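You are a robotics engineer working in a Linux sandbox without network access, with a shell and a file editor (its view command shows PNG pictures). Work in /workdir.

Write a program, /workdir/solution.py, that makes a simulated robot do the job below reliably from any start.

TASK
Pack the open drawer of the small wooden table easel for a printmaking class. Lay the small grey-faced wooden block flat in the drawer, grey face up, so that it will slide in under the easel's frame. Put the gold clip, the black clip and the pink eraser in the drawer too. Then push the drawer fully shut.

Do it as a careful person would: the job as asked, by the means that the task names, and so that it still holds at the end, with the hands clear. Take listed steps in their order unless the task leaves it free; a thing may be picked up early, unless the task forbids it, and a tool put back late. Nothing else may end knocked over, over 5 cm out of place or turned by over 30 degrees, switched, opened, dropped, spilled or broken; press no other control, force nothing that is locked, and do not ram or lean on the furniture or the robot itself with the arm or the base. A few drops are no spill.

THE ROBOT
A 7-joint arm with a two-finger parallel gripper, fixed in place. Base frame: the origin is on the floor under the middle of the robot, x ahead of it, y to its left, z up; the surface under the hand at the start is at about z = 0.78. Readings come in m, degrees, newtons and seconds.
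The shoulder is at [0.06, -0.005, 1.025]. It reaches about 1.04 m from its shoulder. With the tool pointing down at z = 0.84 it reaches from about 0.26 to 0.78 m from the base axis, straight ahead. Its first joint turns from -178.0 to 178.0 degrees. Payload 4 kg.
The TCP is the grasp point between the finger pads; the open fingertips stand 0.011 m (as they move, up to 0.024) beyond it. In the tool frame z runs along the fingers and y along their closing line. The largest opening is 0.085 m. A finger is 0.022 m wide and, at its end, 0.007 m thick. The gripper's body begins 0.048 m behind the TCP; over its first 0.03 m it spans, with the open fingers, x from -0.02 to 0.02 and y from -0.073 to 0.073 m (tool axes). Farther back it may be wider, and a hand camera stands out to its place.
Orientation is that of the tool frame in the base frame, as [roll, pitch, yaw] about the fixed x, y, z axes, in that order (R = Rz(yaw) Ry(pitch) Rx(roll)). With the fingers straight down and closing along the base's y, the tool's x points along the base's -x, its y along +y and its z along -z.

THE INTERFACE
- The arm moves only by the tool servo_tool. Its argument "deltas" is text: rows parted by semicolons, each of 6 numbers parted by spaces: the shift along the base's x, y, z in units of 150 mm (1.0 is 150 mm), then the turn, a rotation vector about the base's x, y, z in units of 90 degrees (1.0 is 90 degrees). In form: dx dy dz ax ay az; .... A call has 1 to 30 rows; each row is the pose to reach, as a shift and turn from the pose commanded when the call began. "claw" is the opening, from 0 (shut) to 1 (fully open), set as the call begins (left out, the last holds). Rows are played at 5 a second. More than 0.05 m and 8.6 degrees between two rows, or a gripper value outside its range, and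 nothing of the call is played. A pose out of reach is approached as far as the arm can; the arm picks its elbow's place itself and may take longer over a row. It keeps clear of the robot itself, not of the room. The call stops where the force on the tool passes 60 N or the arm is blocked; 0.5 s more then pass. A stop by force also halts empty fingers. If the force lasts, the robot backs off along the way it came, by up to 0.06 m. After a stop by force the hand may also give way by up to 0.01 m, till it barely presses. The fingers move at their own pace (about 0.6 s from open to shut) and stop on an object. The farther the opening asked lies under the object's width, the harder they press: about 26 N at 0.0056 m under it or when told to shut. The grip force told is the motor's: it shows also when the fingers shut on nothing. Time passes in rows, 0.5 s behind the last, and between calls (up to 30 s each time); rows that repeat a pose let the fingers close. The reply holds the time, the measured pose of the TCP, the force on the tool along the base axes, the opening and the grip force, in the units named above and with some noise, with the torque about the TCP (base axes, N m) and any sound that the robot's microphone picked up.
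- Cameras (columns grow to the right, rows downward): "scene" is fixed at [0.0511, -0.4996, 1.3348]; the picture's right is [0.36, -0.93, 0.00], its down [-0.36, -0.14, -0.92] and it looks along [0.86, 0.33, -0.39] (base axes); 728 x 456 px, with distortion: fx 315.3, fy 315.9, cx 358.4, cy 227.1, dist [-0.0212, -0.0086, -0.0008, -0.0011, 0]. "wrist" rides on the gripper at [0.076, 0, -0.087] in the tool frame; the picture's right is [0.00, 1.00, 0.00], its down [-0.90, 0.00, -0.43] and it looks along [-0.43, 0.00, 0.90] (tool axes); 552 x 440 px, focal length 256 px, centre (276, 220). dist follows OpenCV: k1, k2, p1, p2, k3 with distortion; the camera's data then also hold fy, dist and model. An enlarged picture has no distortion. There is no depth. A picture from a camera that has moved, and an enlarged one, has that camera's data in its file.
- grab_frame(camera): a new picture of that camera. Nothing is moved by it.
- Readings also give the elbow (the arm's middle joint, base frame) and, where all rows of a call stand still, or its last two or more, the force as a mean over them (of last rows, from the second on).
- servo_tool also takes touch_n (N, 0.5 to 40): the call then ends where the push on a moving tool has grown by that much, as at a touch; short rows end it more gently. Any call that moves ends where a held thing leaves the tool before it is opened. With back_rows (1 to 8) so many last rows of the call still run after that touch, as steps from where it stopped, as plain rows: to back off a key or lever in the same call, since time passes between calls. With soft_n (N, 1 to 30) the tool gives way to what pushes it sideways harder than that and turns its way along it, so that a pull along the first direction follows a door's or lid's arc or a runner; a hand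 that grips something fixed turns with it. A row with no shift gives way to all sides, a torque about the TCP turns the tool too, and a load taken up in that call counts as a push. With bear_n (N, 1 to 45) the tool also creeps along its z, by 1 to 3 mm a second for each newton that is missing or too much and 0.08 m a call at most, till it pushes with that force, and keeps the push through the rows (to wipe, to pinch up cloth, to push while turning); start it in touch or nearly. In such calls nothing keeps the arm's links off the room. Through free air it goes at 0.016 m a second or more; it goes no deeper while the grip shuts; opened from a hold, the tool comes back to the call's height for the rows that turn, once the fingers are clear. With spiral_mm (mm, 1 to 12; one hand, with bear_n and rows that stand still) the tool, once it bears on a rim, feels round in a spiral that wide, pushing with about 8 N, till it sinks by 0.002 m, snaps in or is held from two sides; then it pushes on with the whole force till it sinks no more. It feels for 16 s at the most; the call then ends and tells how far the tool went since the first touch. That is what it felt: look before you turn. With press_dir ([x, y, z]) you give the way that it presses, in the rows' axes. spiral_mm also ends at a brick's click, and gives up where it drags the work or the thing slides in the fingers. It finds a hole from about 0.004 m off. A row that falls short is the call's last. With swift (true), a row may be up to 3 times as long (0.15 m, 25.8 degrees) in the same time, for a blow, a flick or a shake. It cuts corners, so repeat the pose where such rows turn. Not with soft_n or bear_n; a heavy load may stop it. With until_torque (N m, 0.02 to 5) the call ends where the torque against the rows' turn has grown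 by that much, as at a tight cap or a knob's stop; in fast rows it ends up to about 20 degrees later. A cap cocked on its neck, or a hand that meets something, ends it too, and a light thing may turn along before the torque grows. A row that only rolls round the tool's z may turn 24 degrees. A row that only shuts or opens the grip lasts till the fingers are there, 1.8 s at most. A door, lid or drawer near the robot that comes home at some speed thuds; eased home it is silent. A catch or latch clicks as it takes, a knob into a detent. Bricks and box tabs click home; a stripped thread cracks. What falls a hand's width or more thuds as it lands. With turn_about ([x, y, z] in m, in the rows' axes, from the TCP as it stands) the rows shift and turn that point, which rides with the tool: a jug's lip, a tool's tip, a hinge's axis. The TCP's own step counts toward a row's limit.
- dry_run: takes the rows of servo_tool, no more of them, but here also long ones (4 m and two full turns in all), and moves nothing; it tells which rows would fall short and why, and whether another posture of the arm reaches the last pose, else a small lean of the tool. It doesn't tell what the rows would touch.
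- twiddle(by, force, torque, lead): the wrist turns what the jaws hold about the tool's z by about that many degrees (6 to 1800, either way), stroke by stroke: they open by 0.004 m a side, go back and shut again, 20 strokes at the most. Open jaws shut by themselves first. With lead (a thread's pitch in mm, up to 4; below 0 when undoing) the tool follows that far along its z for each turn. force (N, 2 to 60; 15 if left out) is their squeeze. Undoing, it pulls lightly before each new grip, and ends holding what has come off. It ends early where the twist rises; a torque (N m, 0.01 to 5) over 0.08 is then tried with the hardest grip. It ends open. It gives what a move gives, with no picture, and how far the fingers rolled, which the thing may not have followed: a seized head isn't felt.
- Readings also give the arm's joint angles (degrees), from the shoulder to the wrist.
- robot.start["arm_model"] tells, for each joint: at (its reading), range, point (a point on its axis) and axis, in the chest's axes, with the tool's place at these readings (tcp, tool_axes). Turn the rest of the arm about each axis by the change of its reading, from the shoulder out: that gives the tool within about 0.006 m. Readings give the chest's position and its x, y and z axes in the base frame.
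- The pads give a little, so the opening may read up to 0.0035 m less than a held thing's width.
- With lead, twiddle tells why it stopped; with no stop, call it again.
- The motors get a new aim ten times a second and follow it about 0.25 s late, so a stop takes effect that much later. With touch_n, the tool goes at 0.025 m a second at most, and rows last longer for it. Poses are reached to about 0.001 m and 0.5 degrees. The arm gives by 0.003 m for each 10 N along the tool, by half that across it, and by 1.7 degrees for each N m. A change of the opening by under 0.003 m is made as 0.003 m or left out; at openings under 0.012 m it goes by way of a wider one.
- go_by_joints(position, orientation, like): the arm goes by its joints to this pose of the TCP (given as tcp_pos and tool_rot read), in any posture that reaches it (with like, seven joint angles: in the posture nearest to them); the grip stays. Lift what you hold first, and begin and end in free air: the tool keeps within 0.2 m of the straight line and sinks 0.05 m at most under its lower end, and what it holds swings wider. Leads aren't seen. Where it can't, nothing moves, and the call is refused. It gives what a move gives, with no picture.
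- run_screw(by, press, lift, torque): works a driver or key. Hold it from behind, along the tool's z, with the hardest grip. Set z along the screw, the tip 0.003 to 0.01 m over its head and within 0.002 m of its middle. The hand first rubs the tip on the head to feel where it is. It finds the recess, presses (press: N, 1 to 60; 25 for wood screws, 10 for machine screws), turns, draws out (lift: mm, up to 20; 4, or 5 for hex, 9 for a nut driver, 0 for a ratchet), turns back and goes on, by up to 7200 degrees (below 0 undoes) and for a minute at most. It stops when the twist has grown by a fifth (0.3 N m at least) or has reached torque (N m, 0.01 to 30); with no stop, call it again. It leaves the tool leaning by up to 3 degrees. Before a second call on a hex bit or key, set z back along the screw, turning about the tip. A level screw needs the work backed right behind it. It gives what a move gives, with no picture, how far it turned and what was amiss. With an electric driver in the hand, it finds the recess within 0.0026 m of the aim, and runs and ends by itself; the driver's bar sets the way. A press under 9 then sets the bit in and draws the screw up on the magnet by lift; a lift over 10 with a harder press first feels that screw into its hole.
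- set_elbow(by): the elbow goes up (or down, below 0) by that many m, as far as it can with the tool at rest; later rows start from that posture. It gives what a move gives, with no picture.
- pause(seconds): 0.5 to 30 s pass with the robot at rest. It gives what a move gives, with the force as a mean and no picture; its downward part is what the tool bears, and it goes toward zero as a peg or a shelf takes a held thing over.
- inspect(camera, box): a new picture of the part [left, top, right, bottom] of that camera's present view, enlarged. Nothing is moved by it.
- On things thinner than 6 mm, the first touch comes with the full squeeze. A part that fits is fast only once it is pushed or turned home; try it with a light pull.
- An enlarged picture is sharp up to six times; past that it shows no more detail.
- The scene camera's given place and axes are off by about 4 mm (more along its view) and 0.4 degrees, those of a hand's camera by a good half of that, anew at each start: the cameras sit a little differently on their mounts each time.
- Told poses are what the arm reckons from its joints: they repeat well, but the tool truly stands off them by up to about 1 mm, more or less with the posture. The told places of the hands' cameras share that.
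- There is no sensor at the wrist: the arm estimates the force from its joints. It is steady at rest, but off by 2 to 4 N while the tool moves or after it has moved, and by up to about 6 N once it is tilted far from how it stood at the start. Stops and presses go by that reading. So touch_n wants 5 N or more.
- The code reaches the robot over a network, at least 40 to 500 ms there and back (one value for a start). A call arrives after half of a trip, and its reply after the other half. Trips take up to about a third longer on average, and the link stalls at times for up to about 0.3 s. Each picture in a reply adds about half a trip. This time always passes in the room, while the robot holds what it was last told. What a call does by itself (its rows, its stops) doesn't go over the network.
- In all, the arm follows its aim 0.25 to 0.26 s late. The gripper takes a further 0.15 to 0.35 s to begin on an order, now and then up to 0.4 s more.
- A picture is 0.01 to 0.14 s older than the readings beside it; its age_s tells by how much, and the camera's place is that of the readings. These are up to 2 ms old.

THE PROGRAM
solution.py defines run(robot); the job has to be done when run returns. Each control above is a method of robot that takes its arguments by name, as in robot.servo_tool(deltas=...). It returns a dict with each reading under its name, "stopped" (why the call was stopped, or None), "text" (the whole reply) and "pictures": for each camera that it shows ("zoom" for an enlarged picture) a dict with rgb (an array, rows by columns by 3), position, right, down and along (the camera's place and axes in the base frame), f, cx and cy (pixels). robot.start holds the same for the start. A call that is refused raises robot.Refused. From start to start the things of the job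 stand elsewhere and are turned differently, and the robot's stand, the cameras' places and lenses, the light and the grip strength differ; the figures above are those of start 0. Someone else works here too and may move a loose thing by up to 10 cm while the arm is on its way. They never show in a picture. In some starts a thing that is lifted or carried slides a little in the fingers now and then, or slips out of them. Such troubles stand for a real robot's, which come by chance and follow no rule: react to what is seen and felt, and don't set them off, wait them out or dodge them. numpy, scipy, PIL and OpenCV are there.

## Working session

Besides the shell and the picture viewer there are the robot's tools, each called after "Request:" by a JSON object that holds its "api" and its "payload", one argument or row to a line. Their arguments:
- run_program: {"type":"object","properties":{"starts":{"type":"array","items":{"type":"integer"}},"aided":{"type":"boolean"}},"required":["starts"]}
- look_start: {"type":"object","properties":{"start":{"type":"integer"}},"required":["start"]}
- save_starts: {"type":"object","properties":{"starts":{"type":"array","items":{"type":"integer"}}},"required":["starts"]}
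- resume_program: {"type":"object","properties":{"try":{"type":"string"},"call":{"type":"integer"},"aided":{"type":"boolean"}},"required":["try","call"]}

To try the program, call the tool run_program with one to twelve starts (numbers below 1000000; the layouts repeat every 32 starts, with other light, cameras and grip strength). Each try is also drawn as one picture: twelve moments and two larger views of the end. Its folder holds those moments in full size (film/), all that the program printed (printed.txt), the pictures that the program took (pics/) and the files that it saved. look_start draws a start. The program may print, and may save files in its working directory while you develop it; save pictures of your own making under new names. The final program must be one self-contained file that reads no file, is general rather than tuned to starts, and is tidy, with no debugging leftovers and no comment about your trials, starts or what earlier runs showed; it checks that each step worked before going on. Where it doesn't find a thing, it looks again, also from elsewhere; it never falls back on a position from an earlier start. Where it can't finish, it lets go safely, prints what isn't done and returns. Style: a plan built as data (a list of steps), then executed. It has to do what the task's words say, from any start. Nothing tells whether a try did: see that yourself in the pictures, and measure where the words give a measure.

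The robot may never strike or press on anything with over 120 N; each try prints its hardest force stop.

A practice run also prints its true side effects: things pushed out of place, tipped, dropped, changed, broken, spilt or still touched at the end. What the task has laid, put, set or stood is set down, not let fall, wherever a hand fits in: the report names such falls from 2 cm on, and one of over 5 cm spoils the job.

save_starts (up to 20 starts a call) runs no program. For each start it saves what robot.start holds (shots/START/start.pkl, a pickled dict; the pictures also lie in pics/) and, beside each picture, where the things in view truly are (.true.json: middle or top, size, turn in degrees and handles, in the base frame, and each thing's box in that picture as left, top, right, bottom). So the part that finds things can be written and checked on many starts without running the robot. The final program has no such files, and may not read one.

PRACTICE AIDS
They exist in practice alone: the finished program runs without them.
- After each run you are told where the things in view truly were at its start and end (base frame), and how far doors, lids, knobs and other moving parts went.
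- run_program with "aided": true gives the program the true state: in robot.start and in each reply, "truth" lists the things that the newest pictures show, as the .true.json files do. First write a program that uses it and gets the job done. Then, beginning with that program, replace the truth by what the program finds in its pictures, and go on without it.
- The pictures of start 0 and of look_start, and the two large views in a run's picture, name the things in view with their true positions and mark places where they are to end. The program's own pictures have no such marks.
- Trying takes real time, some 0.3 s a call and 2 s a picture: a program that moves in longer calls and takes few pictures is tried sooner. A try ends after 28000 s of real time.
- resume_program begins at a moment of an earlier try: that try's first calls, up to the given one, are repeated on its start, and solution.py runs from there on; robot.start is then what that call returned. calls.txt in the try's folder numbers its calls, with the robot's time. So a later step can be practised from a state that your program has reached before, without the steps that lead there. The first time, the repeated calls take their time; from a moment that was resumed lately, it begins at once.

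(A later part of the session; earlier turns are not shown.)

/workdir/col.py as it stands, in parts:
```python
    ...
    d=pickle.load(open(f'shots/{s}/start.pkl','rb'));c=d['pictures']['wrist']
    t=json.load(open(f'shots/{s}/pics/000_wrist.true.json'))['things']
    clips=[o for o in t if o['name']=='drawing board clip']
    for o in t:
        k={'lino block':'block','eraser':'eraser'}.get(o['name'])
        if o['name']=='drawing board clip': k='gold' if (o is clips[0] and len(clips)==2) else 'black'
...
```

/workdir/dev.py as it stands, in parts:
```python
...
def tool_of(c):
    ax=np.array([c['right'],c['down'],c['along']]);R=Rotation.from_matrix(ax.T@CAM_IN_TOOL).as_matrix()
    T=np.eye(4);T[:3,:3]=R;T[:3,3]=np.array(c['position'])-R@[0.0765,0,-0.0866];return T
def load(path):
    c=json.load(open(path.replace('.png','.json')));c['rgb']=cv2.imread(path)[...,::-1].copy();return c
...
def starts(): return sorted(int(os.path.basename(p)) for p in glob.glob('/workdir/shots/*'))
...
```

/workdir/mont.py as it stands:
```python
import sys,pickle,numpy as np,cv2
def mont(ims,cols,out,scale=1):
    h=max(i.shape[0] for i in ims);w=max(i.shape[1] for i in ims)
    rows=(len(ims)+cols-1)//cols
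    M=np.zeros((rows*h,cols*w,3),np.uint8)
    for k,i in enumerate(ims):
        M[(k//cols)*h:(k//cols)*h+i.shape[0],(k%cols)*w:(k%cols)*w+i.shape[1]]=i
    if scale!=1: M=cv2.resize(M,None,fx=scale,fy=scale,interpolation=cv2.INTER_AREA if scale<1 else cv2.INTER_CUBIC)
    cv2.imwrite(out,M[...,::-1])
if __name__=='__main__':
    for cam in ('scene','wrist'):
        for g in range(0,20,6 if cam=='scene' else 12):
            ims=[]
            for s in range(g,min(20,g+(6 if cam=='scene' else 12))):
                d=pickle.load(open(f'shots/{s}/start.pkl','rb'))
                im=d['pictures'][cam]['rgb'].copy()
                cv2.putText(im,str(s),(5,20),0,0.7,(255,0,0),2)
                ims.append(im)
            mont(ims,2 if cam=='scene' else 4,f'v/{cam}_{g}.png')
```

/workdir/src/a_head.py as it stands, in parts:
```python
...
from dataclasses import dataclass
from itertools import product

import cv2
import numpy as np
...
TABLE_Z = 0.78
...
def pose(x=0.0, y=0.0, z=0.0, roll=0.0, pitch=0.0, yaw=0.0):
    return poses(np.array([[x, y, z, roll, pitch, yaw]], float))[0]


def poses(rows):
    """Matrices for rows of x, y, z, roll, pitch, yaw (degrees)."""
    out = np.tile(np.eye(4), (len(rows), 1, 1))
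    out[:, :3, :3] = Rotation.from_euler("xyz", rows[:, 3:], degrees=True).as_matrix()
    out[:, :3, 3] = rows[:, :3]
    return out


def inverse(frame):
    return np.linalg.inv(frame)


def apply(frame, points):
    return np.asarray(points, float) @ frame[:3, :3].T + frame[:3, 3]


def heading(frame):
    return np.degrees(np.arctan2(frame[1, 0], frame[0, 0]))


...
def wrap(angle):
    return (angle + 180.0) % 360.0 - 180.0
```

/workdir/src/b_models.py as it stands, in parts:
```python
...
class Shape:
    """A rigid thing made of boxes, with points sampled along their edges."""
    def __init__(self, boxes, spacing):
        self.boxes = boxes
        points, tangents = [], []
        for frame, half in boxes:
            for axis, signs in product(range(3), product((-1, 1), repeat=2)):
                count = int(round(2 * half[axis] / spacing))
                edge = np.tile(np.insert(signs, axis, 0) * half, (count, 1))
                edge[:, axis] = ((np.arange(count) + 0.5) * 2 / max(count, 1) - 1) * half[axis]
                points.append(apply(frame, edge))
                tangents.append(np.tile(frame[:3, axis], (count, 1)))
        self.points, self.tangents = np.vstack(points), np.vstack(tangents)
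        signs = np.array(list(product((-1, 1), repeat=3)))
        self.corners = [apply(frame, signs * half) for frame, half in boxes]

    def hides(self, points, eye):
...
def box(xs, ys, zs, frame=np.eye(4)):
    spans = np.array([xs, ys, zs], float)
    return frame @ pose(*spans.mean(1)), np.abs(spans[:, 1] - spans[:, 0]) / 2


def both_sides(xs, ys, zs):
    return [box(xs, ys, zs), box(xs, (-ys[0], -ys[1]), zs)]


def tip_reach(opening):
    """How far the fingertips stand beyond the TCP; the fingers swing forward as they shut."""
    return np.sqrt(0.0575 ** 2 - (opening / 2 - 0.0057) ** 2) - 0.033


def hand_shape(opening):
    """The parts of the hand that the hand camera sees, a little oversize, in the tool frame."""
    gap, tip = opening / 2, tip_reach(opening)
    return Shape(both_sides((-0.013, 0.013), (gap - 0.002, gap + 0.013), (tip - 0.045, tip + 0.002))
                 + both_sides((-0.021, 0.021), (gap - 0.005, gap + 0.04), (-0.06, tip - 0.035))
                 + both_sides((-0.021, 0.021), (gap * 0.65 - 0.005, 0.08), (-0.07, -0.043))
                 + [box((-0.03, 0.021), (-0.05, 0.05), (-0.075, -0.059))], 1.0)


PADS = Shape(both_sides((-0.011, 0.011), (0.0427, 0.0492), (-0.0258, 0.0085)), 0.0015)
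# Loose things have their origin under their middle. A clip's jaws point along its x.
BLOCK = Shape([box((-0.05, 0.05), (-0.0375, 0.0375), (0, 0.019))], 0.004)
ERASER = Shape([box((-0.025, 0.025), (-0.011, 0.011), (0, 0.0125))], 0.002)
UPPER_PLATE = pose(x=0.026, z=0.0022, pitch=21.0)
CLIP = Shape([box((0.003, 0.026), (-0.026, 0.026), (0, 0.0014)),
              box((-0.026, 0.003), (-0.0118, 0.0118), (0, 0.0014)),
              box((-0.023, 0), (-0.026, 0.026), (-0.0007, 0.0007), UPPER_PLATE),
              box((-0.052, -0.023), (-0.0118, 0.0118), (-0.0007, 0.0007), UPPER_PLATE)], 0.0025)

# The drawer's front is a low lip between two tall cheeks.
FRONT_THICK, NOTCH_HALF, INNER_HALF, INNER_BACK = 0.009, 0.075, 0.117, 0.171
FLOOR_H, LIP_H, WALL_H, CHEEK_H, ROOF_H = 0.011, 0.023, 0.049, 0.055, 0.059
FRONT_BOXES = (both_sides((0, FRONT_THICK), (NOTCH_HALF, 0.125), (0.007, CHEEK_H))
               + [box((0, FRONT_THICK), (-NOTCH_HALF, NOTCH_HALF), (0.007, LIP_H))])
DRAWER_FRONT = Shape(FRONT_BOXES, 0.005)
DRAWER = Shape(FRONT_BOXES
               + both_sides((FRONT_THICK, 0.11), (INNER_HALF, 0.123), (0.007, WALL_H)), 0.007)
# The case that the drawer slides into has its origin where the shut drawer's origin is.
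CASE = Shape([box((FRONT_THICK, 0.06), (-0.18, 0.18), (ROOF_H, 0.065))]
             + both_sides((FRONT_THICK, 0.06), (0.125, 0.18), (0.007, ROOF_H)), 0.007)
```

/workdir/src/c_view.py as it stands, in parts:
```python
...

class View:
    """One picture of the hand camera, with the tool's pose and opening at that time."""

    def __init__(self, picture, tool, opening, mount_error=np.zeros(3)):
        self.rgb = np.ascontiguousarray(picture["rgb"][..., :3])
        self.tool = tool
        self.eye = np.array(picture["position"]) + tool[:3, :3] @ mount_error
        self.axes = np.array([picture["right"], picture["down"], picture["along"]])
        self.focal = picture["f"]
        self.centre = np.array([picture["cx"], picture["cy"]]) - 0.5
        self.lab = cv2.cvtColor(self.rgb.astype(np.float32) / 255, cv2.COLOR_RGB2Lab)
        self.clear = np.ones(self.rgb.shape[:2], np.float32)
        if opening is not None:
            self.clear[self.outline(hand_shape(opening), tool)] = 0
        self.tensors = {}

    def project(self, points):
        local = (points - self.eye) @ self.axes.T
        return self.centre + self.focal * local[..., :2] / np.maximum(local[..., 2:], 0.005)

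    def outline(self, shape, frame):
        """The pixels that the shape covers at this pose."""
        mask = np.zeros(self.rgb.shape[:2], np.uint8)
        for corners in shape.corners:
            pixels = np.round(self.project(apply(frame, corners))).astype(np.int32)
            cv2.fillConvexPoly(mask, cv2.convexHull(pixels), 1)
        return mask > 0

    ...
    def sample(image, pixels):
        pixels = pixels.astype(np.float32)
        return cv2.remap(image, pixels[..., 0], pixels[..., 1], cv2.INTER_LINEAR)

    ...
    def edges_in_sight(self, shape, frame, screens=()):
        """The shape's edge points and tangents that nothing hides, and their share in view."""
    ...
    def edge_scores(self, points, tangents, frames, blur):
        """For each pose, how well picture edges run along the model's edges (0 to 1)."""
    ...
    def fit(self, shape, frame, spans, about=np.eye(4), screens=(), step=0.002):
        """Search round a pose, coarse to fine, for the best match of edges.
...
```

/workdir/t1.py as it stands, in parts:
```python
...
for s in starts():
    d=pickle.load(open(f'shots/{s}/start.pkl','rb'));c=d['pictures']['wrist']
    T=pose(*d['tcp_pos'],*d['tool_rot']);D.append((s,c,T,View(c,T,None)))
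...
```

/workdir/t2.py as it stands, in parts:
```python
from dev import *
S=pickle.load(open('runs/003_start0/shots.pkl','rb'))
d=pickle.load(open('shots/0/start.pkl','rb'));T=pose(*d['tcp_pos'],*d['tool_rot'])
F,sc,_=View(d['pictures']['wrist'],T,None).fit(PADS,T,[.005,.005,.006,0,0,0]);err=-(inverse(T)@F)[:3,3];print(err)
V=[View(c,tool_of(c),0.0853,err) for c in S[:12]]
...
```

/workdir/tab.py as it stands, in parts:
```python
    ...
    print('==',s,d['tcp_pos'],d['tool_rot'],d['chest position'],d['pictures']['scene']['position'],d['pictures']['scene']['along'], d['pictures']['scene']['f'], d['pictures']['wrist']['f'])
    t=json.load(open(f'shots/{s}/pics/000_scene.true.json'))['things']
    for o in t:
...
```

View /workdir/v/a.png

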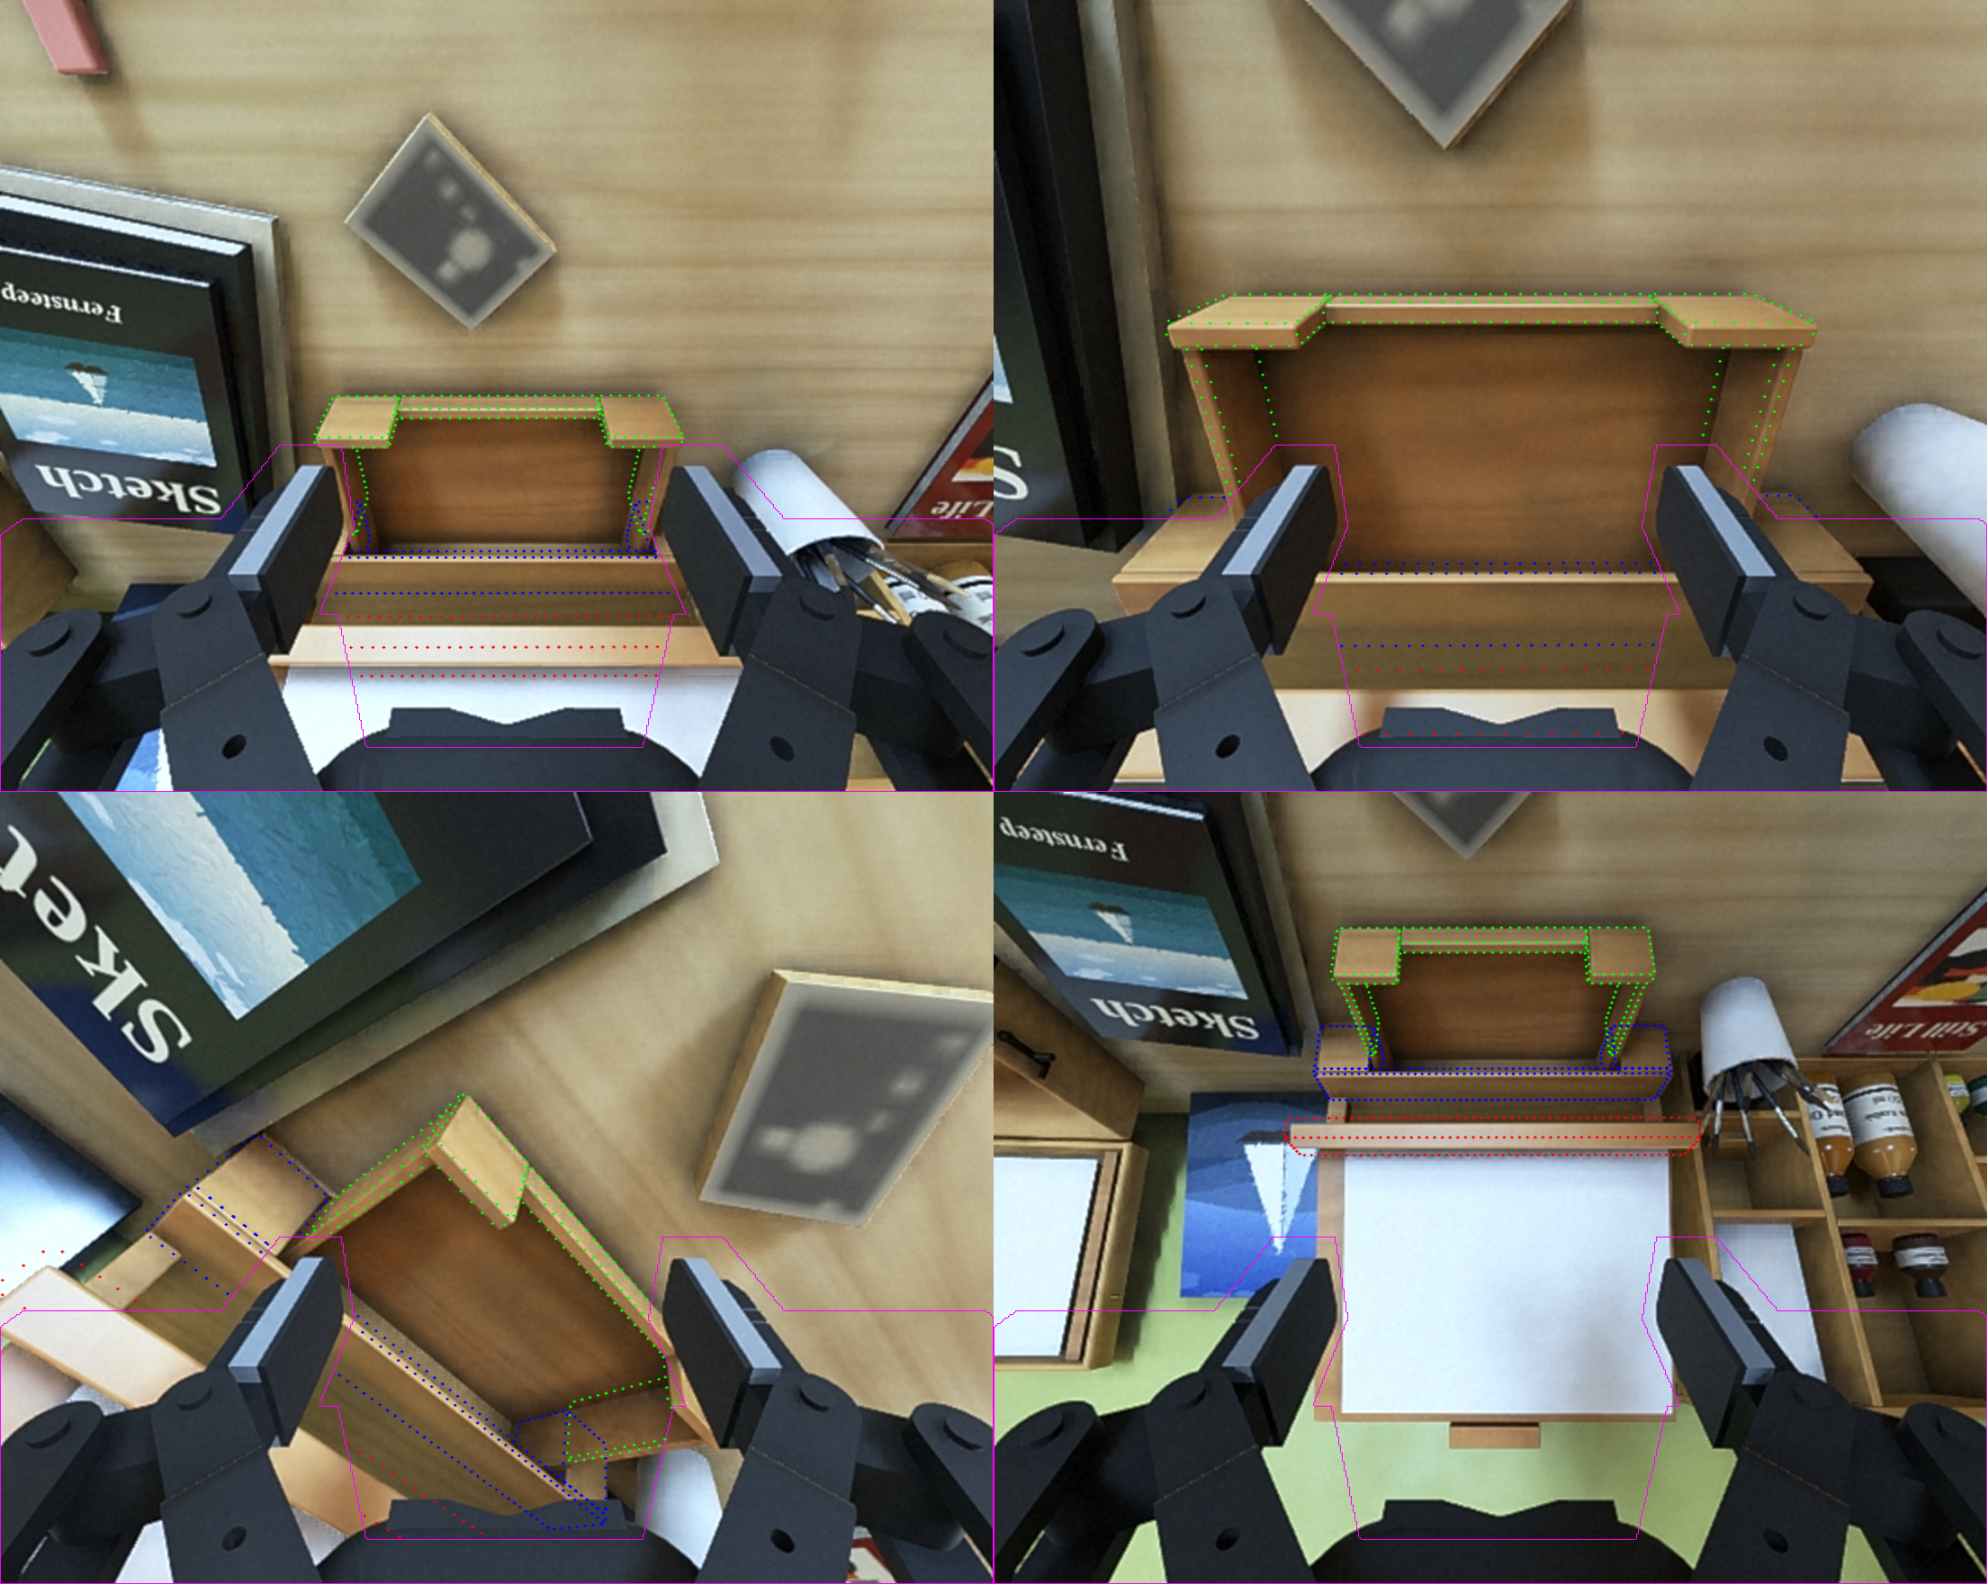

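```bash
cd /workdir; cat > t3.py <<'E'
from dev import *
from scipy.ndimage import maximum_filter
S=pickle.load(open('runs/003_start0/shots.pkl','rb'))
err=np.array([-0.0023,-0.0013,0.0002])
V=[View(c,tool_of(c),0.0853,err) for c in S[:8]]
for v in V: v.clear[392:]=0
def scan(name,base,tan,ax1,r1,ax2,r2,views,top=6,sym=False):
    g=np.array(list(product(np.arange(*r1,0.0005),np.arange(*r2,0.0005))));rows=np.zeros((len(g),6));rows[:,ax1]=g[:,0];rows[:,ax2]=g[:,1]
    tot=0
    for k in views:
      for sg in ((1,-1) if sym else (1,)):
        r=rows.copy();r[:,1]*=sg
        Fs=pose(0.7168,-0.0148,0.78)@poses(r)
        tot=tot+np.concatenate([V[k].edge_scores(base,np.tile(tan,(len(base),1)),Fs[i:i+20000],1) for i in range(0,len(Fs),20000)])
    M=tot.reshape(len(np.arange(*r1,0.0005)),-1)/len(views)/(2 if sym else 1);pk=(M==maximum_filter(M,5)).ravel()
    o=np.argsort(-M.ravel()*pk)[:top];print(name,[(round(g[i,0],4),round(g[i,1],4),round(float(M.ravel()[i]),2)) for i in o])
ly=np.c_[np.zeros(15),np.linspace(-.04,.04,15),np.zeros(15)]
np.set_printoptions(legacy='1.25')
scan('lip',ly,[0,1.,0],0,(-.01,.02),2,(0,.03),range(8))
scan('roof',ly,[0,1.,0],0,(.10,.14),2,(.05,.08),range(8))
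scan('ledge',ly,[0,1.,0],0,(.08,.15),2,(.11,.17),[0,1,2,3,4,5,7],8)
scan('back',ly,[0,1.,0],0,(.15,.19),2,(.0,.06),[0,1,3,4,5,6])
lx=np.c_[np.linspace(.03,.08,15),np.zeros(15),np.zeros(15)]
scan('wall',lx,[1.,0,0],1,(.105,.13),2,(.04,.06),[0,2,5,6,7],sym=True)
scan('floor',lx,[1.,0,0],1,(.105,.125),2,(.0105,.0115),[0,2,5,6,7],sym=True)
scan('cheek',ly*0.4+[0,0.1,0],[0,1.,0],0,(-.01,.02),2,(.045,.065),range(8))
scan('side',ly*0.3+[0,-0.16,0],[0,1.,0],0,(.10,.14),2,(-.005,.02),[2,6,7])
E
python3 t3.py
```

```text
lip [(-0.0015, 0.0085, 0.7), (0.0, 0.024, 0.65), (0.008, 0.022, 0.64), (0.0035, 0.0, 0.56), (0.0015, 0.0025, 0.56), (0.0145, 0.005, 0.53)]
roof [(0.127, 0.063, 0.7), (0.1195, 0.068, 0.69), (0.1185, 0.063, 0.68), (0.126, 0.058, 0.64), (0.101, 0.0795, 0.63), (0.132, 0.057, 0.62)]
ledge [(0.0985, 0.1315, 0.63), (0.125, 0.1165, 0.53), (0.104, 0.1285, 0.5), (0.0805, 0.1425, 0.43), (0.1295, 0.118, 0.4), (0.1375, 0.1375, 0.33), (0.1305, 0.1415, 0.32), (0.105, 0.153, 0.32)]
back [(0.1685, 0.013, 0.64), (0.1825, 0.0035, 0.54), (0.186, 0.001, 0.54), (0.1875, 0.0, 0.54), (0.15, 0.0495, 0.5), (0.154, 0.015, 0.46)]
wall [(0.1245, 0.0515, 0.36), (0.1165, 0.052, 0.35), (0.116, 0.055, 0.33), (0.129, 0.0445, 0.27), (0.119, 0.0595, 0.25), (0.1125, 0.0585, 0.25)]
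floor [(0.119, 0.011, 0.14), (0.1245, 0.0105, 0.11), (0.106, 0.011, 0.1), (0.1055, 0.0105, 0.1), (0.1055, 0.011, 0.1), (0.106, 0.0105, 0.1)]
cheek [(0.0, 0.0565, 0.41), (0.007, 0.0565, 0.39), (0.009, 0.054, 0.38), (0.01, 0.045, 0.34), (0.0155, 0.047, 0.32), (-0.0045, 0.0615, 0.3)]
side [(0.1215, 0.0195, 0.29), (0.1185, 0.0005, 0.16), (0.139, 0.019, 0.14), (0.103, 0.015, 0.13), (0.1045, 0.0135, 0.13), (0.1085, 0.01, 0.12)]
```

```bash
cd /workdir; python3 - <<'E'
import re
s=open('src/b_models.py').read()
a=s.index("# The drawer's front is")
s=s[:a]+'''# The drawer's front is a low lip between two tall cheeks.
FRONT_THICK, NOTCH_HALF, INNER_HALF, INNER_BACK = 0.008, 0.075, 0.1165, 0.169
FLOOR_H, LIP_H, WALL_H, CHEEK_H, ROOF_H = 0.011, 0.0235, 0.052, 0.056, 0.063
FRONT_BOXES = (both_sides((0, FRONT_THICK), (NOTCH_HALF, 0.125), (0.007, CHEEK_H))
               + [box((0, FRONT_THICK), (-NOTCH_HALF, NOTCH_HALF), (0.007, LIP_H))])
DRAWER_FRONT = Shape(FRONT_BOXES, 0.005)
DRAWER = Shape(FRONT_BOXES
               + both_sides((FRONT_THICK, 0.11), (INNER_HALF, 0.1245), (FLOOR_H, WALL_H)), 0.007)
# The easel's case has its origin where the drawer's origin is when the drawer is shut.
CASE = Shape([box((FRONT_THICK, 0.2), (-0.18, 0.18), (ROOF_H, 0.068))]
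             + both_sides((FRONT_THICK, 0.2), (0.126, 0.18), (0, ROOF_H)), 0.007)

'''
s=s.replace("(-0.075, -0.059))","(-0.075, -0.062))").replace("box((-0.03, 0.021), (-0.05, 0.05)","box((-0.03, 0.03), (-0.05, 0.05)")
open('src/b_models.py','w').write(s)
E
cat > t4.py <<'E'
from dev import *
import time
R={}
for s in starts():
    d=pickle.load(open(f'shots/{s}/start.pkl','rb'));c=d['pictures']['wrist']
    T=pose(*d['tcp_pos'],*d['tool_rot'])
    F,sc,_=View(c,T,None).fit(PADS,T,[.005,.005,.006,0,0,0]);err=-(inverse(T)@F)[:3,3]
    v=View(c,T,0.0853,err);v0=View(c,T,0.0853)
    rgb=np.log(v.rgb.astype(np.float32)+8);f=np.dstack([np.log(v.rgb.mean(2)+8),rgb[...,1]-rgb[...,2],rgb[...,0]-rgb[...,1]]).astype(np.float32)
    g=np.stack(np.meshgrid(np.arange(.33,.7,.01),np.arange(-.45,.7,.01),[.78]),-1).reshape(1,-1,3);px=v.project(g);ok=v.sample(v.clear,px)[0]>.99
    tab=np.median(v.sample(f,px)[0][ok],0)
    t=json.load(open(f'shots/{s}/pics/000_wrist.true.json'))['things']
    for o in t:
        k={'lino block':BLOCK,'eraser':ERASER,'drawing board clip':CLIP,'table easel drawer':DRAWER}.get(o['name'])
        if k is None: continue
        P=pose(*o['centre'][:2],.78,yaw=o['yaw']-(90 if k is CLIP else 0)) if k is not DRAWER else pose(o['handles'][0][0]+.0018,o['centre'][1],.78)
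        if v.edges_in_sight(k,P)[2]<(.95 if k is not DRAWER else .4): continue
        r=[]
        for w in (v0,v):
            F,sc,sh=w.fit(k,P,[.008,.008,0,0,0,6]);r+=[*(F-P)[:2,3]*1000,wrap(heading(F)-heading(P)),sc]
        m=v.outline(k,F)&(v.clear>0);col=np.median(f[m],0)-tab
        n=o['name'][:8]
        if k is CLIP: n='black' if np.median(v.rgb[m][:,0])<65 else 'gold'
        R.setdefault(n,[]).append(np.r_[s,r,col,tab])
np.set_printoptions(precision=2)
for n,r in R.items():
    r=np.array(r);print(n,len(r));print(' mean',r.mean(0)[1:]);print(' std ',r.std(0)[1:]);print(' min ',r.min(0)[1:]);print(' max ',r.max(0)[1:])
print(np.array(R['gold'])[:,[0,8,9,10,11]])
E
python3 t4.py
```

```text
black 33
 mean [-0.49 -0.74 -0.18  0.43 -0.48 -0.4  -0.22  0.43 -1.98 -0.1  -0.01  5.13  0.3   0.13]
 std  [1.74 2.77 0.87 0.08 1.19 1.27 0.86 0.08 0.33 0.16 0.06 0.12 0.05 0.05]
 min  [-4.74 -6.95 -1.81  0.29 -2.91 -2.4  -1.81  0.29 -2.45 -0.33 -0.12  4.91  0.18  0.04]
 max  [ 2.93  5.84  1.21  0.6   2.46  2.92  1.21  0.61 -1.03  0.63  0.2   5.45  0.44  0.22]
eraser 37
 mean [-1.05  0.73  0.07  0.45 -0.85  0.04  0.17  0.45  0.06 -0.21  0.22  5.15  0.3   0.12]
 std  [2.29 2.28 1.05 0.03 1.66 1.2  1.05 0.03 0.06 0.01 0.04 0.08 0.05 0.04]
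 min  [-4.98 -4.31 -1.9   0.38 -6.08 -2.41 -1.9   0.39 -0.05 -0.24  0.12  4.93  0.18  0.04]
 max  [ 4.38  7.71  2.53  0.5   1.92  2.9   2.53  0.5   0.2  -0.18  0.29  5.33  0.44  0.22]
table ea 45
 mean [-0.42 -0.23 -0.23  0.47 -0.16 -0.09 -0.25  0.48 -0.26  0.17  0.17  5.15  0.3   0.13]
 std  [2.9  2.39 0.39 0.05 1.82 1.64 0.38 0.05 0.12 0.03 0.04 0.1  0.05 0.04]
 min  [-7.5  -5.5  -1.18  0.35 -5.   -3.   -1.18  0.35 -0.49  0.13  0.09  4.93  0.18  0.04]
 max  [6.75 5.75 0.65 0.56 3.5  4.25 0.65 0.56 0.01 0.23 0.24 5.45 0.44 0.22]
lino blo 34
 mean [ 1.02 -0.9   0.22  0.38  1.25 -1.09  0.17  0.38 -0.55 -0.11 -0.03  5.15  0.3   0.13]
 std  [3.   2.82 0.6  0.05 2.91 2.58 0.62 0.05 0.07 0.04 0.02 0.1  0.05 0.04]
 min  [-3.19 -5.84 -1.63  0.27 -2.38 -7.   -1.36  0.28 -0.7  -0.18 -0.09  4.91  0.18  0.04]
 max  [10.85  5.73  1.36  0.46  9.17  3.21  1.36  0.47 -0.41 -0.05  0.02  5.45  0.44  0.22]
gold 20
 mean [ 0.6  -0.36  0.06  0.37  0.17  0.02  0.15  0.37 -0.78  0.6   0.18  5.15  0.3   0.13]
 std  [1.9  2.54 0.89 0.05 1.39 1.65 0.81 0.05 0.3  0.16 0.08 0.11 0.05 0.04]
 min  [-2.46 -3.56 -1.81  0.28 -1.75 -2.33 -1.81  0.28 -1.14  0.08 -0.13  4.93  0.19  0.05]
 max  [4.29 6.43 1.81 0.5  2.5  4.54 1.81 0.51 0.14 0.83 0.3  5.45 0.37 0.21]
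[[  2.     0.51  -0.84   0.63   0.19]
 [  3.     0.41  -1.08   0.81   0.3 ]
 [  8.     0.42  -1.06   0.67   0.24]
 [ 10.     0.29  -0.78   0.53   0.21]
 [ 11.     0.37  -0.47   0.49   0.14]
 [ 12.     0.38  -0.65   0.51   0.18]
 [ 17.     0.41  -0.32   0.54   0.19]
 [ 19.     0.39  -0.9    0.77   0.19]
 [ 33.     0.37  -1.01   0.83   0.23]
 [ 42.     0.28  -0.87   0.72   0.23]
 [ 48.     0.38  -1.14   0.78   0.27]
 [ 67.     0.34  -0.89   0.73   0.2 ]
 [ 72.     0.31  -1.02   0.6    0.18]
 [ 73.     0.28  -1.07   0.64   0.24]
 [ 74.     0.33  -0.95   0.63   0.18]
 [ 75.     0.36  -0.74   0.54   0.15]
 [ 76.     0.37  -0.8    0.53   0.17]
 [ 81.     0.44   0.14   0.08  -0.13]
 [ 98.     0.4   -0.71   0.56   0.18]
 [104.     0.35  -0.5    0.42   0.16]]
```

```bash
cd /workdir; python3 - <<'E'
s=open('src/b_models.py').read()
s=s.replace('''BLOCK = Shape([box((-0.05, 0.05), (-0.0375, 0.0375), (0, 0.019))], 0.004)''','''BLOCK = Shape([box((-0.05, 0.05), (-0.0375, 0.0375), (0, 0.019)),
               box((-0.0445, 0.0445), (-0.0325, 0.0325), (0.01, 0.019))], 0.004)''')
open('src/b_models.py','w').write(s)
E
cat > t5.py <<'E'
from dev import *
D=[]
for s in starts():
    d=pickle.load(open(f'shots/{s}/start.pkl','rb'));c=d['pictures']['wrist']
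    T=pose(*d['tcp_pos'],*d['tool_rot'])
    F,sc,_=View(c,T,None).fit(PADS,T,[.005,.005,.006,0,0,0]);err=-(inverse(T)@F)[:3,3]
    v=View(c,T,0.0853,err)
    for o in json.load(open(f'shots/{s}/pics/000_wrist.true.json'))['things']:
        if o['name']=='lino block':
            P=pose(*o['centre'][:2],.78,yaw=o['yaw'])
            if v.edges_in_sight(BLOCK,P)[2]>.95: D.append((v,P))
for a,b,h in [(.0445,.0325,.019),(.0435,.0315,.019),(.045,.0335,.019),(.044,.033,.019),(.045,.0325,.019),(.0445,.0325,.0185)]:
    B=Shape([box((-0.05, 0.05), (-0.0375, 0.0375), (0, h)),box((-a,a), (-b,b), (0.01, h))], 0.004);R=[]
    for v,P in D:
        F,sc,sh=v.fit(B,P,[.008,.008,0,0,0,6]);R.append([*(F-P)[:2,3]*1000,wrap(heading(F)-heading(P)),sc])
    R=np.array(R);print(a,b,h,R.mean(0),R.std(0),np.abs(R).max(0))
E
python3 t5.py
```

```text
0.0445 0.0325 0.019 [ 0.1808 -0.2269  0.1322  0.4214] [1.6111 1.4927 0.5879 0.0387] [5.0847 3.5683 1.1566 0.5278]
0.0435 0.0315 0.019 [ 0.006  -0.1695  0.05    0.4228] [1.121  1.3727 0.7064 0.0389] [2.3553 3.5683 1.4595 0.5269]
0.045 0.0335 0.019 [ 0.2291 -0.144   0.1395  0.4178] [1.6839 1.3745 0.5635 0.0382] [4.8351 3.2472 1.4359 0.5262]
0.044 0.033 0.019 [ 0.0912 -0.2445  0.0413  0.4204] [1.4866 1.4803 0.4896 0.0389] [4.8351 3.5671 0.8678 0.5257]
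0.045 0.0325 0.019 [ 0.0542 -0.1473  0.1566  0.4212] [1.5983 1.4226 0.5864 0.0382] [5.0717 3.2472 1.1536 0.5282]
0.0445 0.0325 0.0185 [ 0.2888 -0.2161  0.1736  0.4234] [1.6477 1.4963 0.567  0.0389] [5.0717 3.791  1.1574 0.5301]
```

```bash
cd /workdir; python3 - <<'E'
s=open('src/b_models.py').read()
s=s.replace("box((-0.0445, 0.0445), (-0.0325, 0.0325), (0.01, 0.019))","box((-0.0435, 0.0435), (-0.0315, 0.0315), (0.01, 0.019))")
s=s.replace('''        self.corners = [apply(frame, signs * half) for frame, half in boxes]
''','''        self.corners = np.array([apply(frame, signs * half) for frame, half in boxes])

    def bounds(self, frame):
        """The lowest and the highest x, y, z of the shape at this pose."""
        corners = apply(frame, self.corners.reshape(-1, 3))
        return corners.min(0), corners.max(0)

    def distance(self, points):
        """The signed distance of each point from the shape."""
        nearest = np.full(points.shape[:-1], np.inf)
        for frame, half in self.boxes:
            beyond = np.abs(apply(inverse(frame), points)) - half
            outside = np.linalg.norm(np.maximum(beyond, 0), axis=-1)
            nearest = np.minimum(nearest, outside + np.minimum(beyond.max(-1), 0))
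        return nearest
''')
a=s.index('def hand_shape');b=s.index('PADS =')
s=s[:a]+'''def hand_mask(opening):
    """The parts of the hand that the hand camera sees, a little oversize, in the tool frame."""
    gap, tip = opening / 2, tip_reach(opening)
    return Shape(both_sides((-0.013, 0.013), (gap - 0.002, gap + 0.013), (tip - 0.045, tip + 0.001))
                 + both_sides((-0.021, 0.021), (gap - 0.005, gap + 0.04), (-0.06, tip - 0.036))
                 + both_sides((-0.021, 0.021), (gap * 0.65 - 0.005, 0.08), (-0.07, -0.043))
                 + [box((-0.03, 0.03), (-0.05, 0.05), (-0.075, -0.062))], 1.0)


def hand_body(opening):
    """The fingers, the palm and what stands out from the wrist, in the tool frame."""
    gap, tip = opening / 2, tip_reach(opening)
    return Shape(both_sides((-0.011, 0.011), (gap, gap + 0.0075), (tip - 0.018, tip))
                 + both_sides((-0.011, 0.011), (gap, gap + 0.014), (tip - 0.036, tip - 0.018))
                 + both_sides((-0.018, 0.018), (gap, gap + 0.021), (tip - 0.046, tip - 0.038))
                 + both_sides((-0.013, 0.013), (gap, gap + 0.031), (tip - 0.06, tip - 0.047))
                 + [box((-0.02, 0.02), (-0.07, 0.07), (-0.09, -0.055)),
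                    box((-0.057, -0.035), (-0.02, 0.02), (-0.112, -0.076)),
                    box((0.06, 0.098), (-0.014, 0.014), (-0.11, -0.08)),
                    box((-0.045, 0.075), (-0.045, 0.045), (-0.2, -0.135))], 0.008)


'''+s[b:]
s=s.replace('''ERASER = Shape([box((-0.025, 0.025), (-0.011, 0.011), (0, 0.0125))], 0.002)
''','''ERASER = Shape([box((-0.025, 0.025), (-0.011, 0.011), (0, 0.0125))], 0.002)
ERASER_ON_EDGE = Shape([box((-0.025, 0.025), (-0.00625, 0.00625), (0, 0.022))], 0.002)
''')
a=s.index("DRAWER_FRONT =")
s=s[:a]+'''DRAWER_FRONT = Shape(FRONT_BOXES, 0.005)
DRAWER = Shape(FRONT_BOXES
               + both_sides((FRONT_THICK, 0.11), (INNER_HALF, 0.1245), (FLOOR_H, WALL_H)), 0.007)
# The easel's parts have their origin where the drawer's origin is when the drawer is shut.
CASE = Shape([box((FRONT_THICK, 0.2), (-0.18, 0.18), (ROOF_H, 0.068))]
             + both_sides((FRONT_THICK, 0.2), (0.126, 0.18), (0, ROOF_H)), 0.007)
# The canvas ledge over the drawer, and the crowded back of the table on both sides of the easel.
KEEP_OUT = Shape([box((-0.012, 0.1), (-0.19, 0.19), (0.128, 0.3))]
                 + both_sides((-0.1, 0.2), (0.165, 0.8), (0.05, 0.3)), 1.0)


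@dataclass(frozen=True)
class Grip:
    """A way to hold a thing, with the place in the drawer that suits it."""
    frame: np.ndarray  # middle of the fingertips in the thing's frame; the jaws close along y
    width: float
    opening: float
    spot: tuple  # x, y of the fingertips in the drawer's frame
    cost: float = 0.0


@dataclass(frozen=True, eq=False)
class Thing:
    """A loose thing. Colours are (lightness, yellowness, redness) relative to the table top."""
    name: str
    shapes: tuple  # one for each way it can lie
    size: float
    cue: Callable  # the brighter in this mix of the colours, the more like the thing
    colour_fits: Callable
    grips: tuple
    must_lie_flat: bool = False


def clip_grips(side):
    return tuple(Grip(pose(x=-0.014, z=0.009, yaw=yaw), 0.0236, 0.055, (0.066, side * 0.071))
                 for yaw in (0, 180))


# The block goes deep into the middle, a clip on each side of it, the eraser across in front of it.
WOOD_BLOCK = Thing(
    "block", (BLOCK,), 0.1,
    lambda light, yellow, red: np.clip(-light, 0, 0.7) - 2 * np.clip(yellow + red, -0.2, 0.3),
    lambda light, yellow, red: -1.5 < light < -0.15 and yellow < 0.1 and red < 0.1,
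    tuple(Grip(pose(yaw=yaw) @ pose(x=-0.018, z=0.007), 0.075, 0.085, (0.078, 0.0))
          for yaw in (0, 180)),
    must_lie_flat=True)
GOLD_CLIP = Thing(
    "gold clip", (CLIP,), 0.052,
    lambda light, yellow, red: np.clip(yellow - red, -0.2, 0.5),
    lambda light, yellow, red: yellow > 0.28 or (light > -0.3 and yellow - red > 0.12),
    clip_grips(1))
BLACK_CLIP = Thing(
    "black clip", (CLIP,), 0.052,
    lambda light, yellow, red: np.clip(-light, 0, 2) - np.clip(yellow, 0, 1),
    lambda light, yellow, red: light < -0.7 and yellow < 0.2,
    clip_grips(-1))
PINK_ERASER = Thing(
    "eraser", (ERASER, ERASER_ON_EDGE), 0.04,
    lambda light, yellow, red: np.clip(red - yellow, -0.1, 0.5) * (light > -0.9),
    lambda light, yellow, red: light > -0.9 and yellow < -0.05 and red - yellow > 0.2,
    tuple(Grip(pose(z=0.007, yaw=yaw), 0.05, 0.075, (0.028, 0.0)) for yaw in (90, -90))
    + tuple(Grip(pose(z=0.007, yaw=yaw), 0.022, 0.045, (0.035, 0.0), 4.0) for yaw in (0, 180)))
THINGS = (WOOD_BLOCK, GOLD_CLIP, BLACK_CLIP, PINK_ERASER)

'''
open('src/b_models.py','w').write(s)
s=open('src/a_head.py').read()
s=s.replace("from itertools import product\n","from itertools import product\nfrom typing import Callable\n")
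open('src/a_head.py','w').write(s)
s=open('src/c_view.py').read()
s=s.replace('hand_shape','hand_mask')
s=s.replace('''class View:''','''@dataclass
class Sighting:
    shape: Shape
    frame: np.ndarray
    score: float


def ground_grid(xs, ys, z, step):
    grid = np.meshgrid(np.arange(*xs, step), np.arange(*ys, step), [z], indexing="ij")
    return np.concatenate(grid, axis=2)


class View:''')
s=s.replace('''        self.tensors = {}
''','''        self.tensors = {}
        red, green, blue = np.moveaxis(np.log(self.rgb.astype(np.float32) + 8), 2, 0)
        self.colours = np.dstack([(red + green + blue) / 3, green - blue, red - green])
        table = self.project(ground_grid((0.3, 0.75), (-0.6, 0.8), TABLE_Z, 0.01))
        in_sight = self.sample(self.clear, table) > 0.99
        if in_sight.any():
            self.colours -= np.median(self.sample(self.colours, table)[in_sight], axis=0)
''')
s+='''    def stands_out(self, cue, grid, size, count):
        """The points of a grid round which a patch of about this size stands out most in the cue."""
        pixels = self.project(grid)
        seen = self.sample(self.clear, pixels) > 0.99
        if not seen.any():
            return []
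        values = self.sample(cue(*np.moveaxis(self.colours, 2, 0)).astype(np.float32), pixels)
        values[~seen] = np.median(values[seen])
        cells = size / np.linalg.norm(grid[1, 0] - grid[0, 0])
        window = np.ones((int(1.3 * cells) | 1,) * 2, np.uint8)
        smooth = cv2.GaussianBlur(values, (0, 0), 1)
        patches = cv2.GaussianBlur(cv2.morphologyEx(smooth, cv2.MORPH_TOPHAT, window), (0, 0), cells / 4)
        crests = patches == cv2.dilate(patches, np.ones((int(cells / 2) | 1,) * 2, np.uint8))
        peaks = crests & seen & (patches > 0.25 * patches.max())
        return grid[peaks][np.argsort(-patches[peaks])[:count]]

    def colour_of(self, shape, frame):
        pixels = self.colours[self.outline(shape, frame) & (self.clear > 0)]
        return np.median(pixels, axis=0) if len(pixels) else np.zeros(3)

    def match(self, thing, shape, frame, spans, step, screens=()):
        """The thing as seen near this pose, or None if edges or colour speak against it."""
        frame, score, share = self.fit(shape, frame, spans, screens=screens, step=step)
        if score > 0.24 and share > 0.5 and thing.colour_fits(*self.colour_of(shape, frame)):
            return Sighting(shape, frame, score)
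        return None

    def find(self, thing, grid, screens=()):
        """The best sighting of the thing lying on the plane of the grid, or None."""
        found = []
        raised = np.array([0, 0, 0.012])
        for point in self.stands_out(thing.cue, grid + raised, thing.size, 4):
            for shape, yaw in product(thing.shapes, (0, 90, 180, 270)):
                if yaw < 180 or shape is CLIP:
                    guess = pose(*(point - raised), yaw=yaw)
                    spans = (0.016, 0.016, 0, 0, 0, 45)
                    found.append(self.match(thing, shape, guess, spans, 0.004, screens))
        return max(filter(None, found), key=lambda sighting: sighting.score, default=None)

    def find_drawer(self):
        """The pose of the drawer, which stands out as a patch of redder wood, or None."""
        grid = ground_grid((0.55, 1.05), (-0.5, 0.5), TABLE_Z + FLOOR_H, 0.008)
        best, best_score = None, 0.33
        for x, y, _ in self.stands_out(lambda light, yellow, red: np.clip(red, 0, 0.3), grid, 0.2, 4):
            guess = pose(x - 0.08, y, TABLE_Z)
            frame, score, share = self.fit(DRAWER, guess, (0.09, 0.07, 0, 0, 0, 8), step=0.006)
            if score > best_score and share > 0.6:
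                best, best_score = frame, score
        return best

'''
open('src/c_view.py','w').write(s)
E
cat > t6.py <<'E'
from dev import *
import time
R={};t0=time.time()
for s in starts():
    d=pickle.load(open(f'shots/{s}/start.pkl','rb'));c=d['pictures']['wrist']
    T=pose(*d['tcp_pos'],*d['tool_rot'])
    F,sc,_=View(c,T,None).fit(PADS,T,[.005,.005,.006,0,0,0]);err=-(inverse(T)@F)[:3,3]
    v=View(c,T,0.0853,err)
    t=json.load(open(f'shots/{s}/pics/000_wrist.true.json'))['things']+json.load(open(f'shots/{s}/pics/000_scene.true.json'))['things']
    grid=ground_grid((.2,.76),(-.65,.85),.78,.004)
    for th in THINGS:
        nm={'block':'lino block','eraser':'eraser'}.get(th.name,'drawing board clip')
        Ps=[pose(*o['centre'][:2],.78,yaw=o['yaw']-(90 if 'clip' in nm else 0)) for o in t if o['name']==nm]
        r=v.find(th,grid)
        if r:
            P=min(Ps,key=lambda P:np.linalg.norm((P-r.frame)[:2,3]));e=np.linalg.norm((P-r.frame)[:2,3]);a=wrap(heading(P)-heading(r.frame))
            if 'clip' not in nm: a=wrap(2*a)/2
            bad=e>.007 or abs(a)>5
            R.setdefault(th.name+(' bad' if bad else ''),[]).append(r.score)
            if bad: print(s,th.name,r.frame[:2,3],round(e,3),round(a),round(r.score,2),v.colour_of(r.shape,r.frame).round(2),round(v.edges_in_sight(r.shape,r.frame)[2],2))
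        else:
            for P in Ps[:2]:
                if v.edges_in_sight(th.shapes[0],P)[2]>.7 and ('clip' not in nm or (v.colour_of(CLIP,P)[1]>.05)==(th is GOLD_CLIP)): print(s,'missed',th.name,P[:2,3],v.colour_of(th.shapes[0],P),v.fit(th.shapes[0],P,(.005,.005,0,0,0,5))[1:]);break
    o=[o for o in t if o['name']=='table easel drawer'][0];P=pose(o['handles'][0][0]+.0018,o['centre'][1],.78)
    F=v.find_drawer();sh=v.edges_in_sight(DRAWER,P)[2]
    if F is None:
        if sh>.6: print(s,'missed drawer',sh)
    else:
        e=np.linalg.norm((F-P)[:2,3]);R.setdefault('drawer',[]).append(e)
        if e>.008: print(s,'bad drawer',F[:2,3],P[:2,3],sh,v.fit(DRAWER,F,[0]*6,step=.0002)[1])
for k,r in R.items(): print(k,len(r),np.min(r),np.mean(r),np.max(r))
print((time.time()-t0)/60)
E
OMP_NUM_THREADS=1 timeout 570 python3 t6.py
```

```text
2 block [ 0.6304 -0.2786] 0.458 -58 0.42 [-1.28 -0.14 -0.16] 0.84
2 black clip [ 0.6259 -0.2328] 0.524 -71 0.46 [-1.42 -0.27 -0.07] 0.95
2 eraser [0.6773 0.4848] 0.806 -49 0.51 [-0.38 -0.23  0.14] 0.6
3 block [0.7565 0.4387] 0.711 34 0.41 [-0.41 -0.13 -0.06] 1.0
3 eraser [0.7582 0.406 ] 0.613 16 0.41 [-0.79 -0.06  0.23] 1.0
4 black clip [ 0.667  -0.3378] 0.677 -8 0.41 [-1.32 -0.14 -0.18] 1.0
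5 black clip [ 0.7367 -0.3482] 0.845 -118 0.4 [-1.35 -0.08 -0.05] 0.88
6 block [ 0.647  -0.2256] 0.481 -6 0.42 [-1.25 -0.13 -0.16] 0.96
7 block [ 0.6477 -0.2624] 0.43 39 0.41 [-0.99 -0.16 -0.17] 0.83
8 eraser [0.7476 0.4028] 0.779 -78 0.32 [-0.7  -0.17  0.12] 1.0
9 black clip [0.7603 0.325 ] 0.205 166 0.45 [-1.13 -0.06  0.87] 0.81
10 block [ 0.6461 -0.2145] 0.403 -84 0.42 [-1.26 -0.15 -0.16] 0.76
10 black clip [ 0.62   -0.2917] 0.614 -93 0.49 [-1.44 -0.23 -0.1 ] 0.83
12 block [0.2796 0.1233] 0.431 -42 0.3 [-0.87 -0.26 -0.08] 0.71
12 black clip [ 0.6813 -0.3076] 0.68 169 0.39 [-1.16 -0.29 -0.18] 0.57
12 eraser [0.297  0.4106] 0.767 28 0.34 [-0.21 -0.1   0.1 ] 1.0
13 black clip [ 0.6259 -0.1992] 0.478 81 0.44 [-1.46 -0.2  -0.12] 1.0
14 black clip [ 0.6626 -0.2858] 0.777 -163 0.44 [-1.24 -0.16 -0.16] 1.0
15 block [ 0.6532 -0.2264] 0.317 34 0.43 [-1.35 -0.09 -0.14] 0.74Traceback (most recent call last):
  File "/workdir/t6.py", line 16, in <module>
    P=min(Ps,key=lambda P:np.linalg.norm((P-r.frame)[:2,3]));e=np.linalg.norm((P-r.frame)[:2,3]);a=wrap(heading(P)-heading(r.frame))
ValueError: min() iterable argument is empty
```

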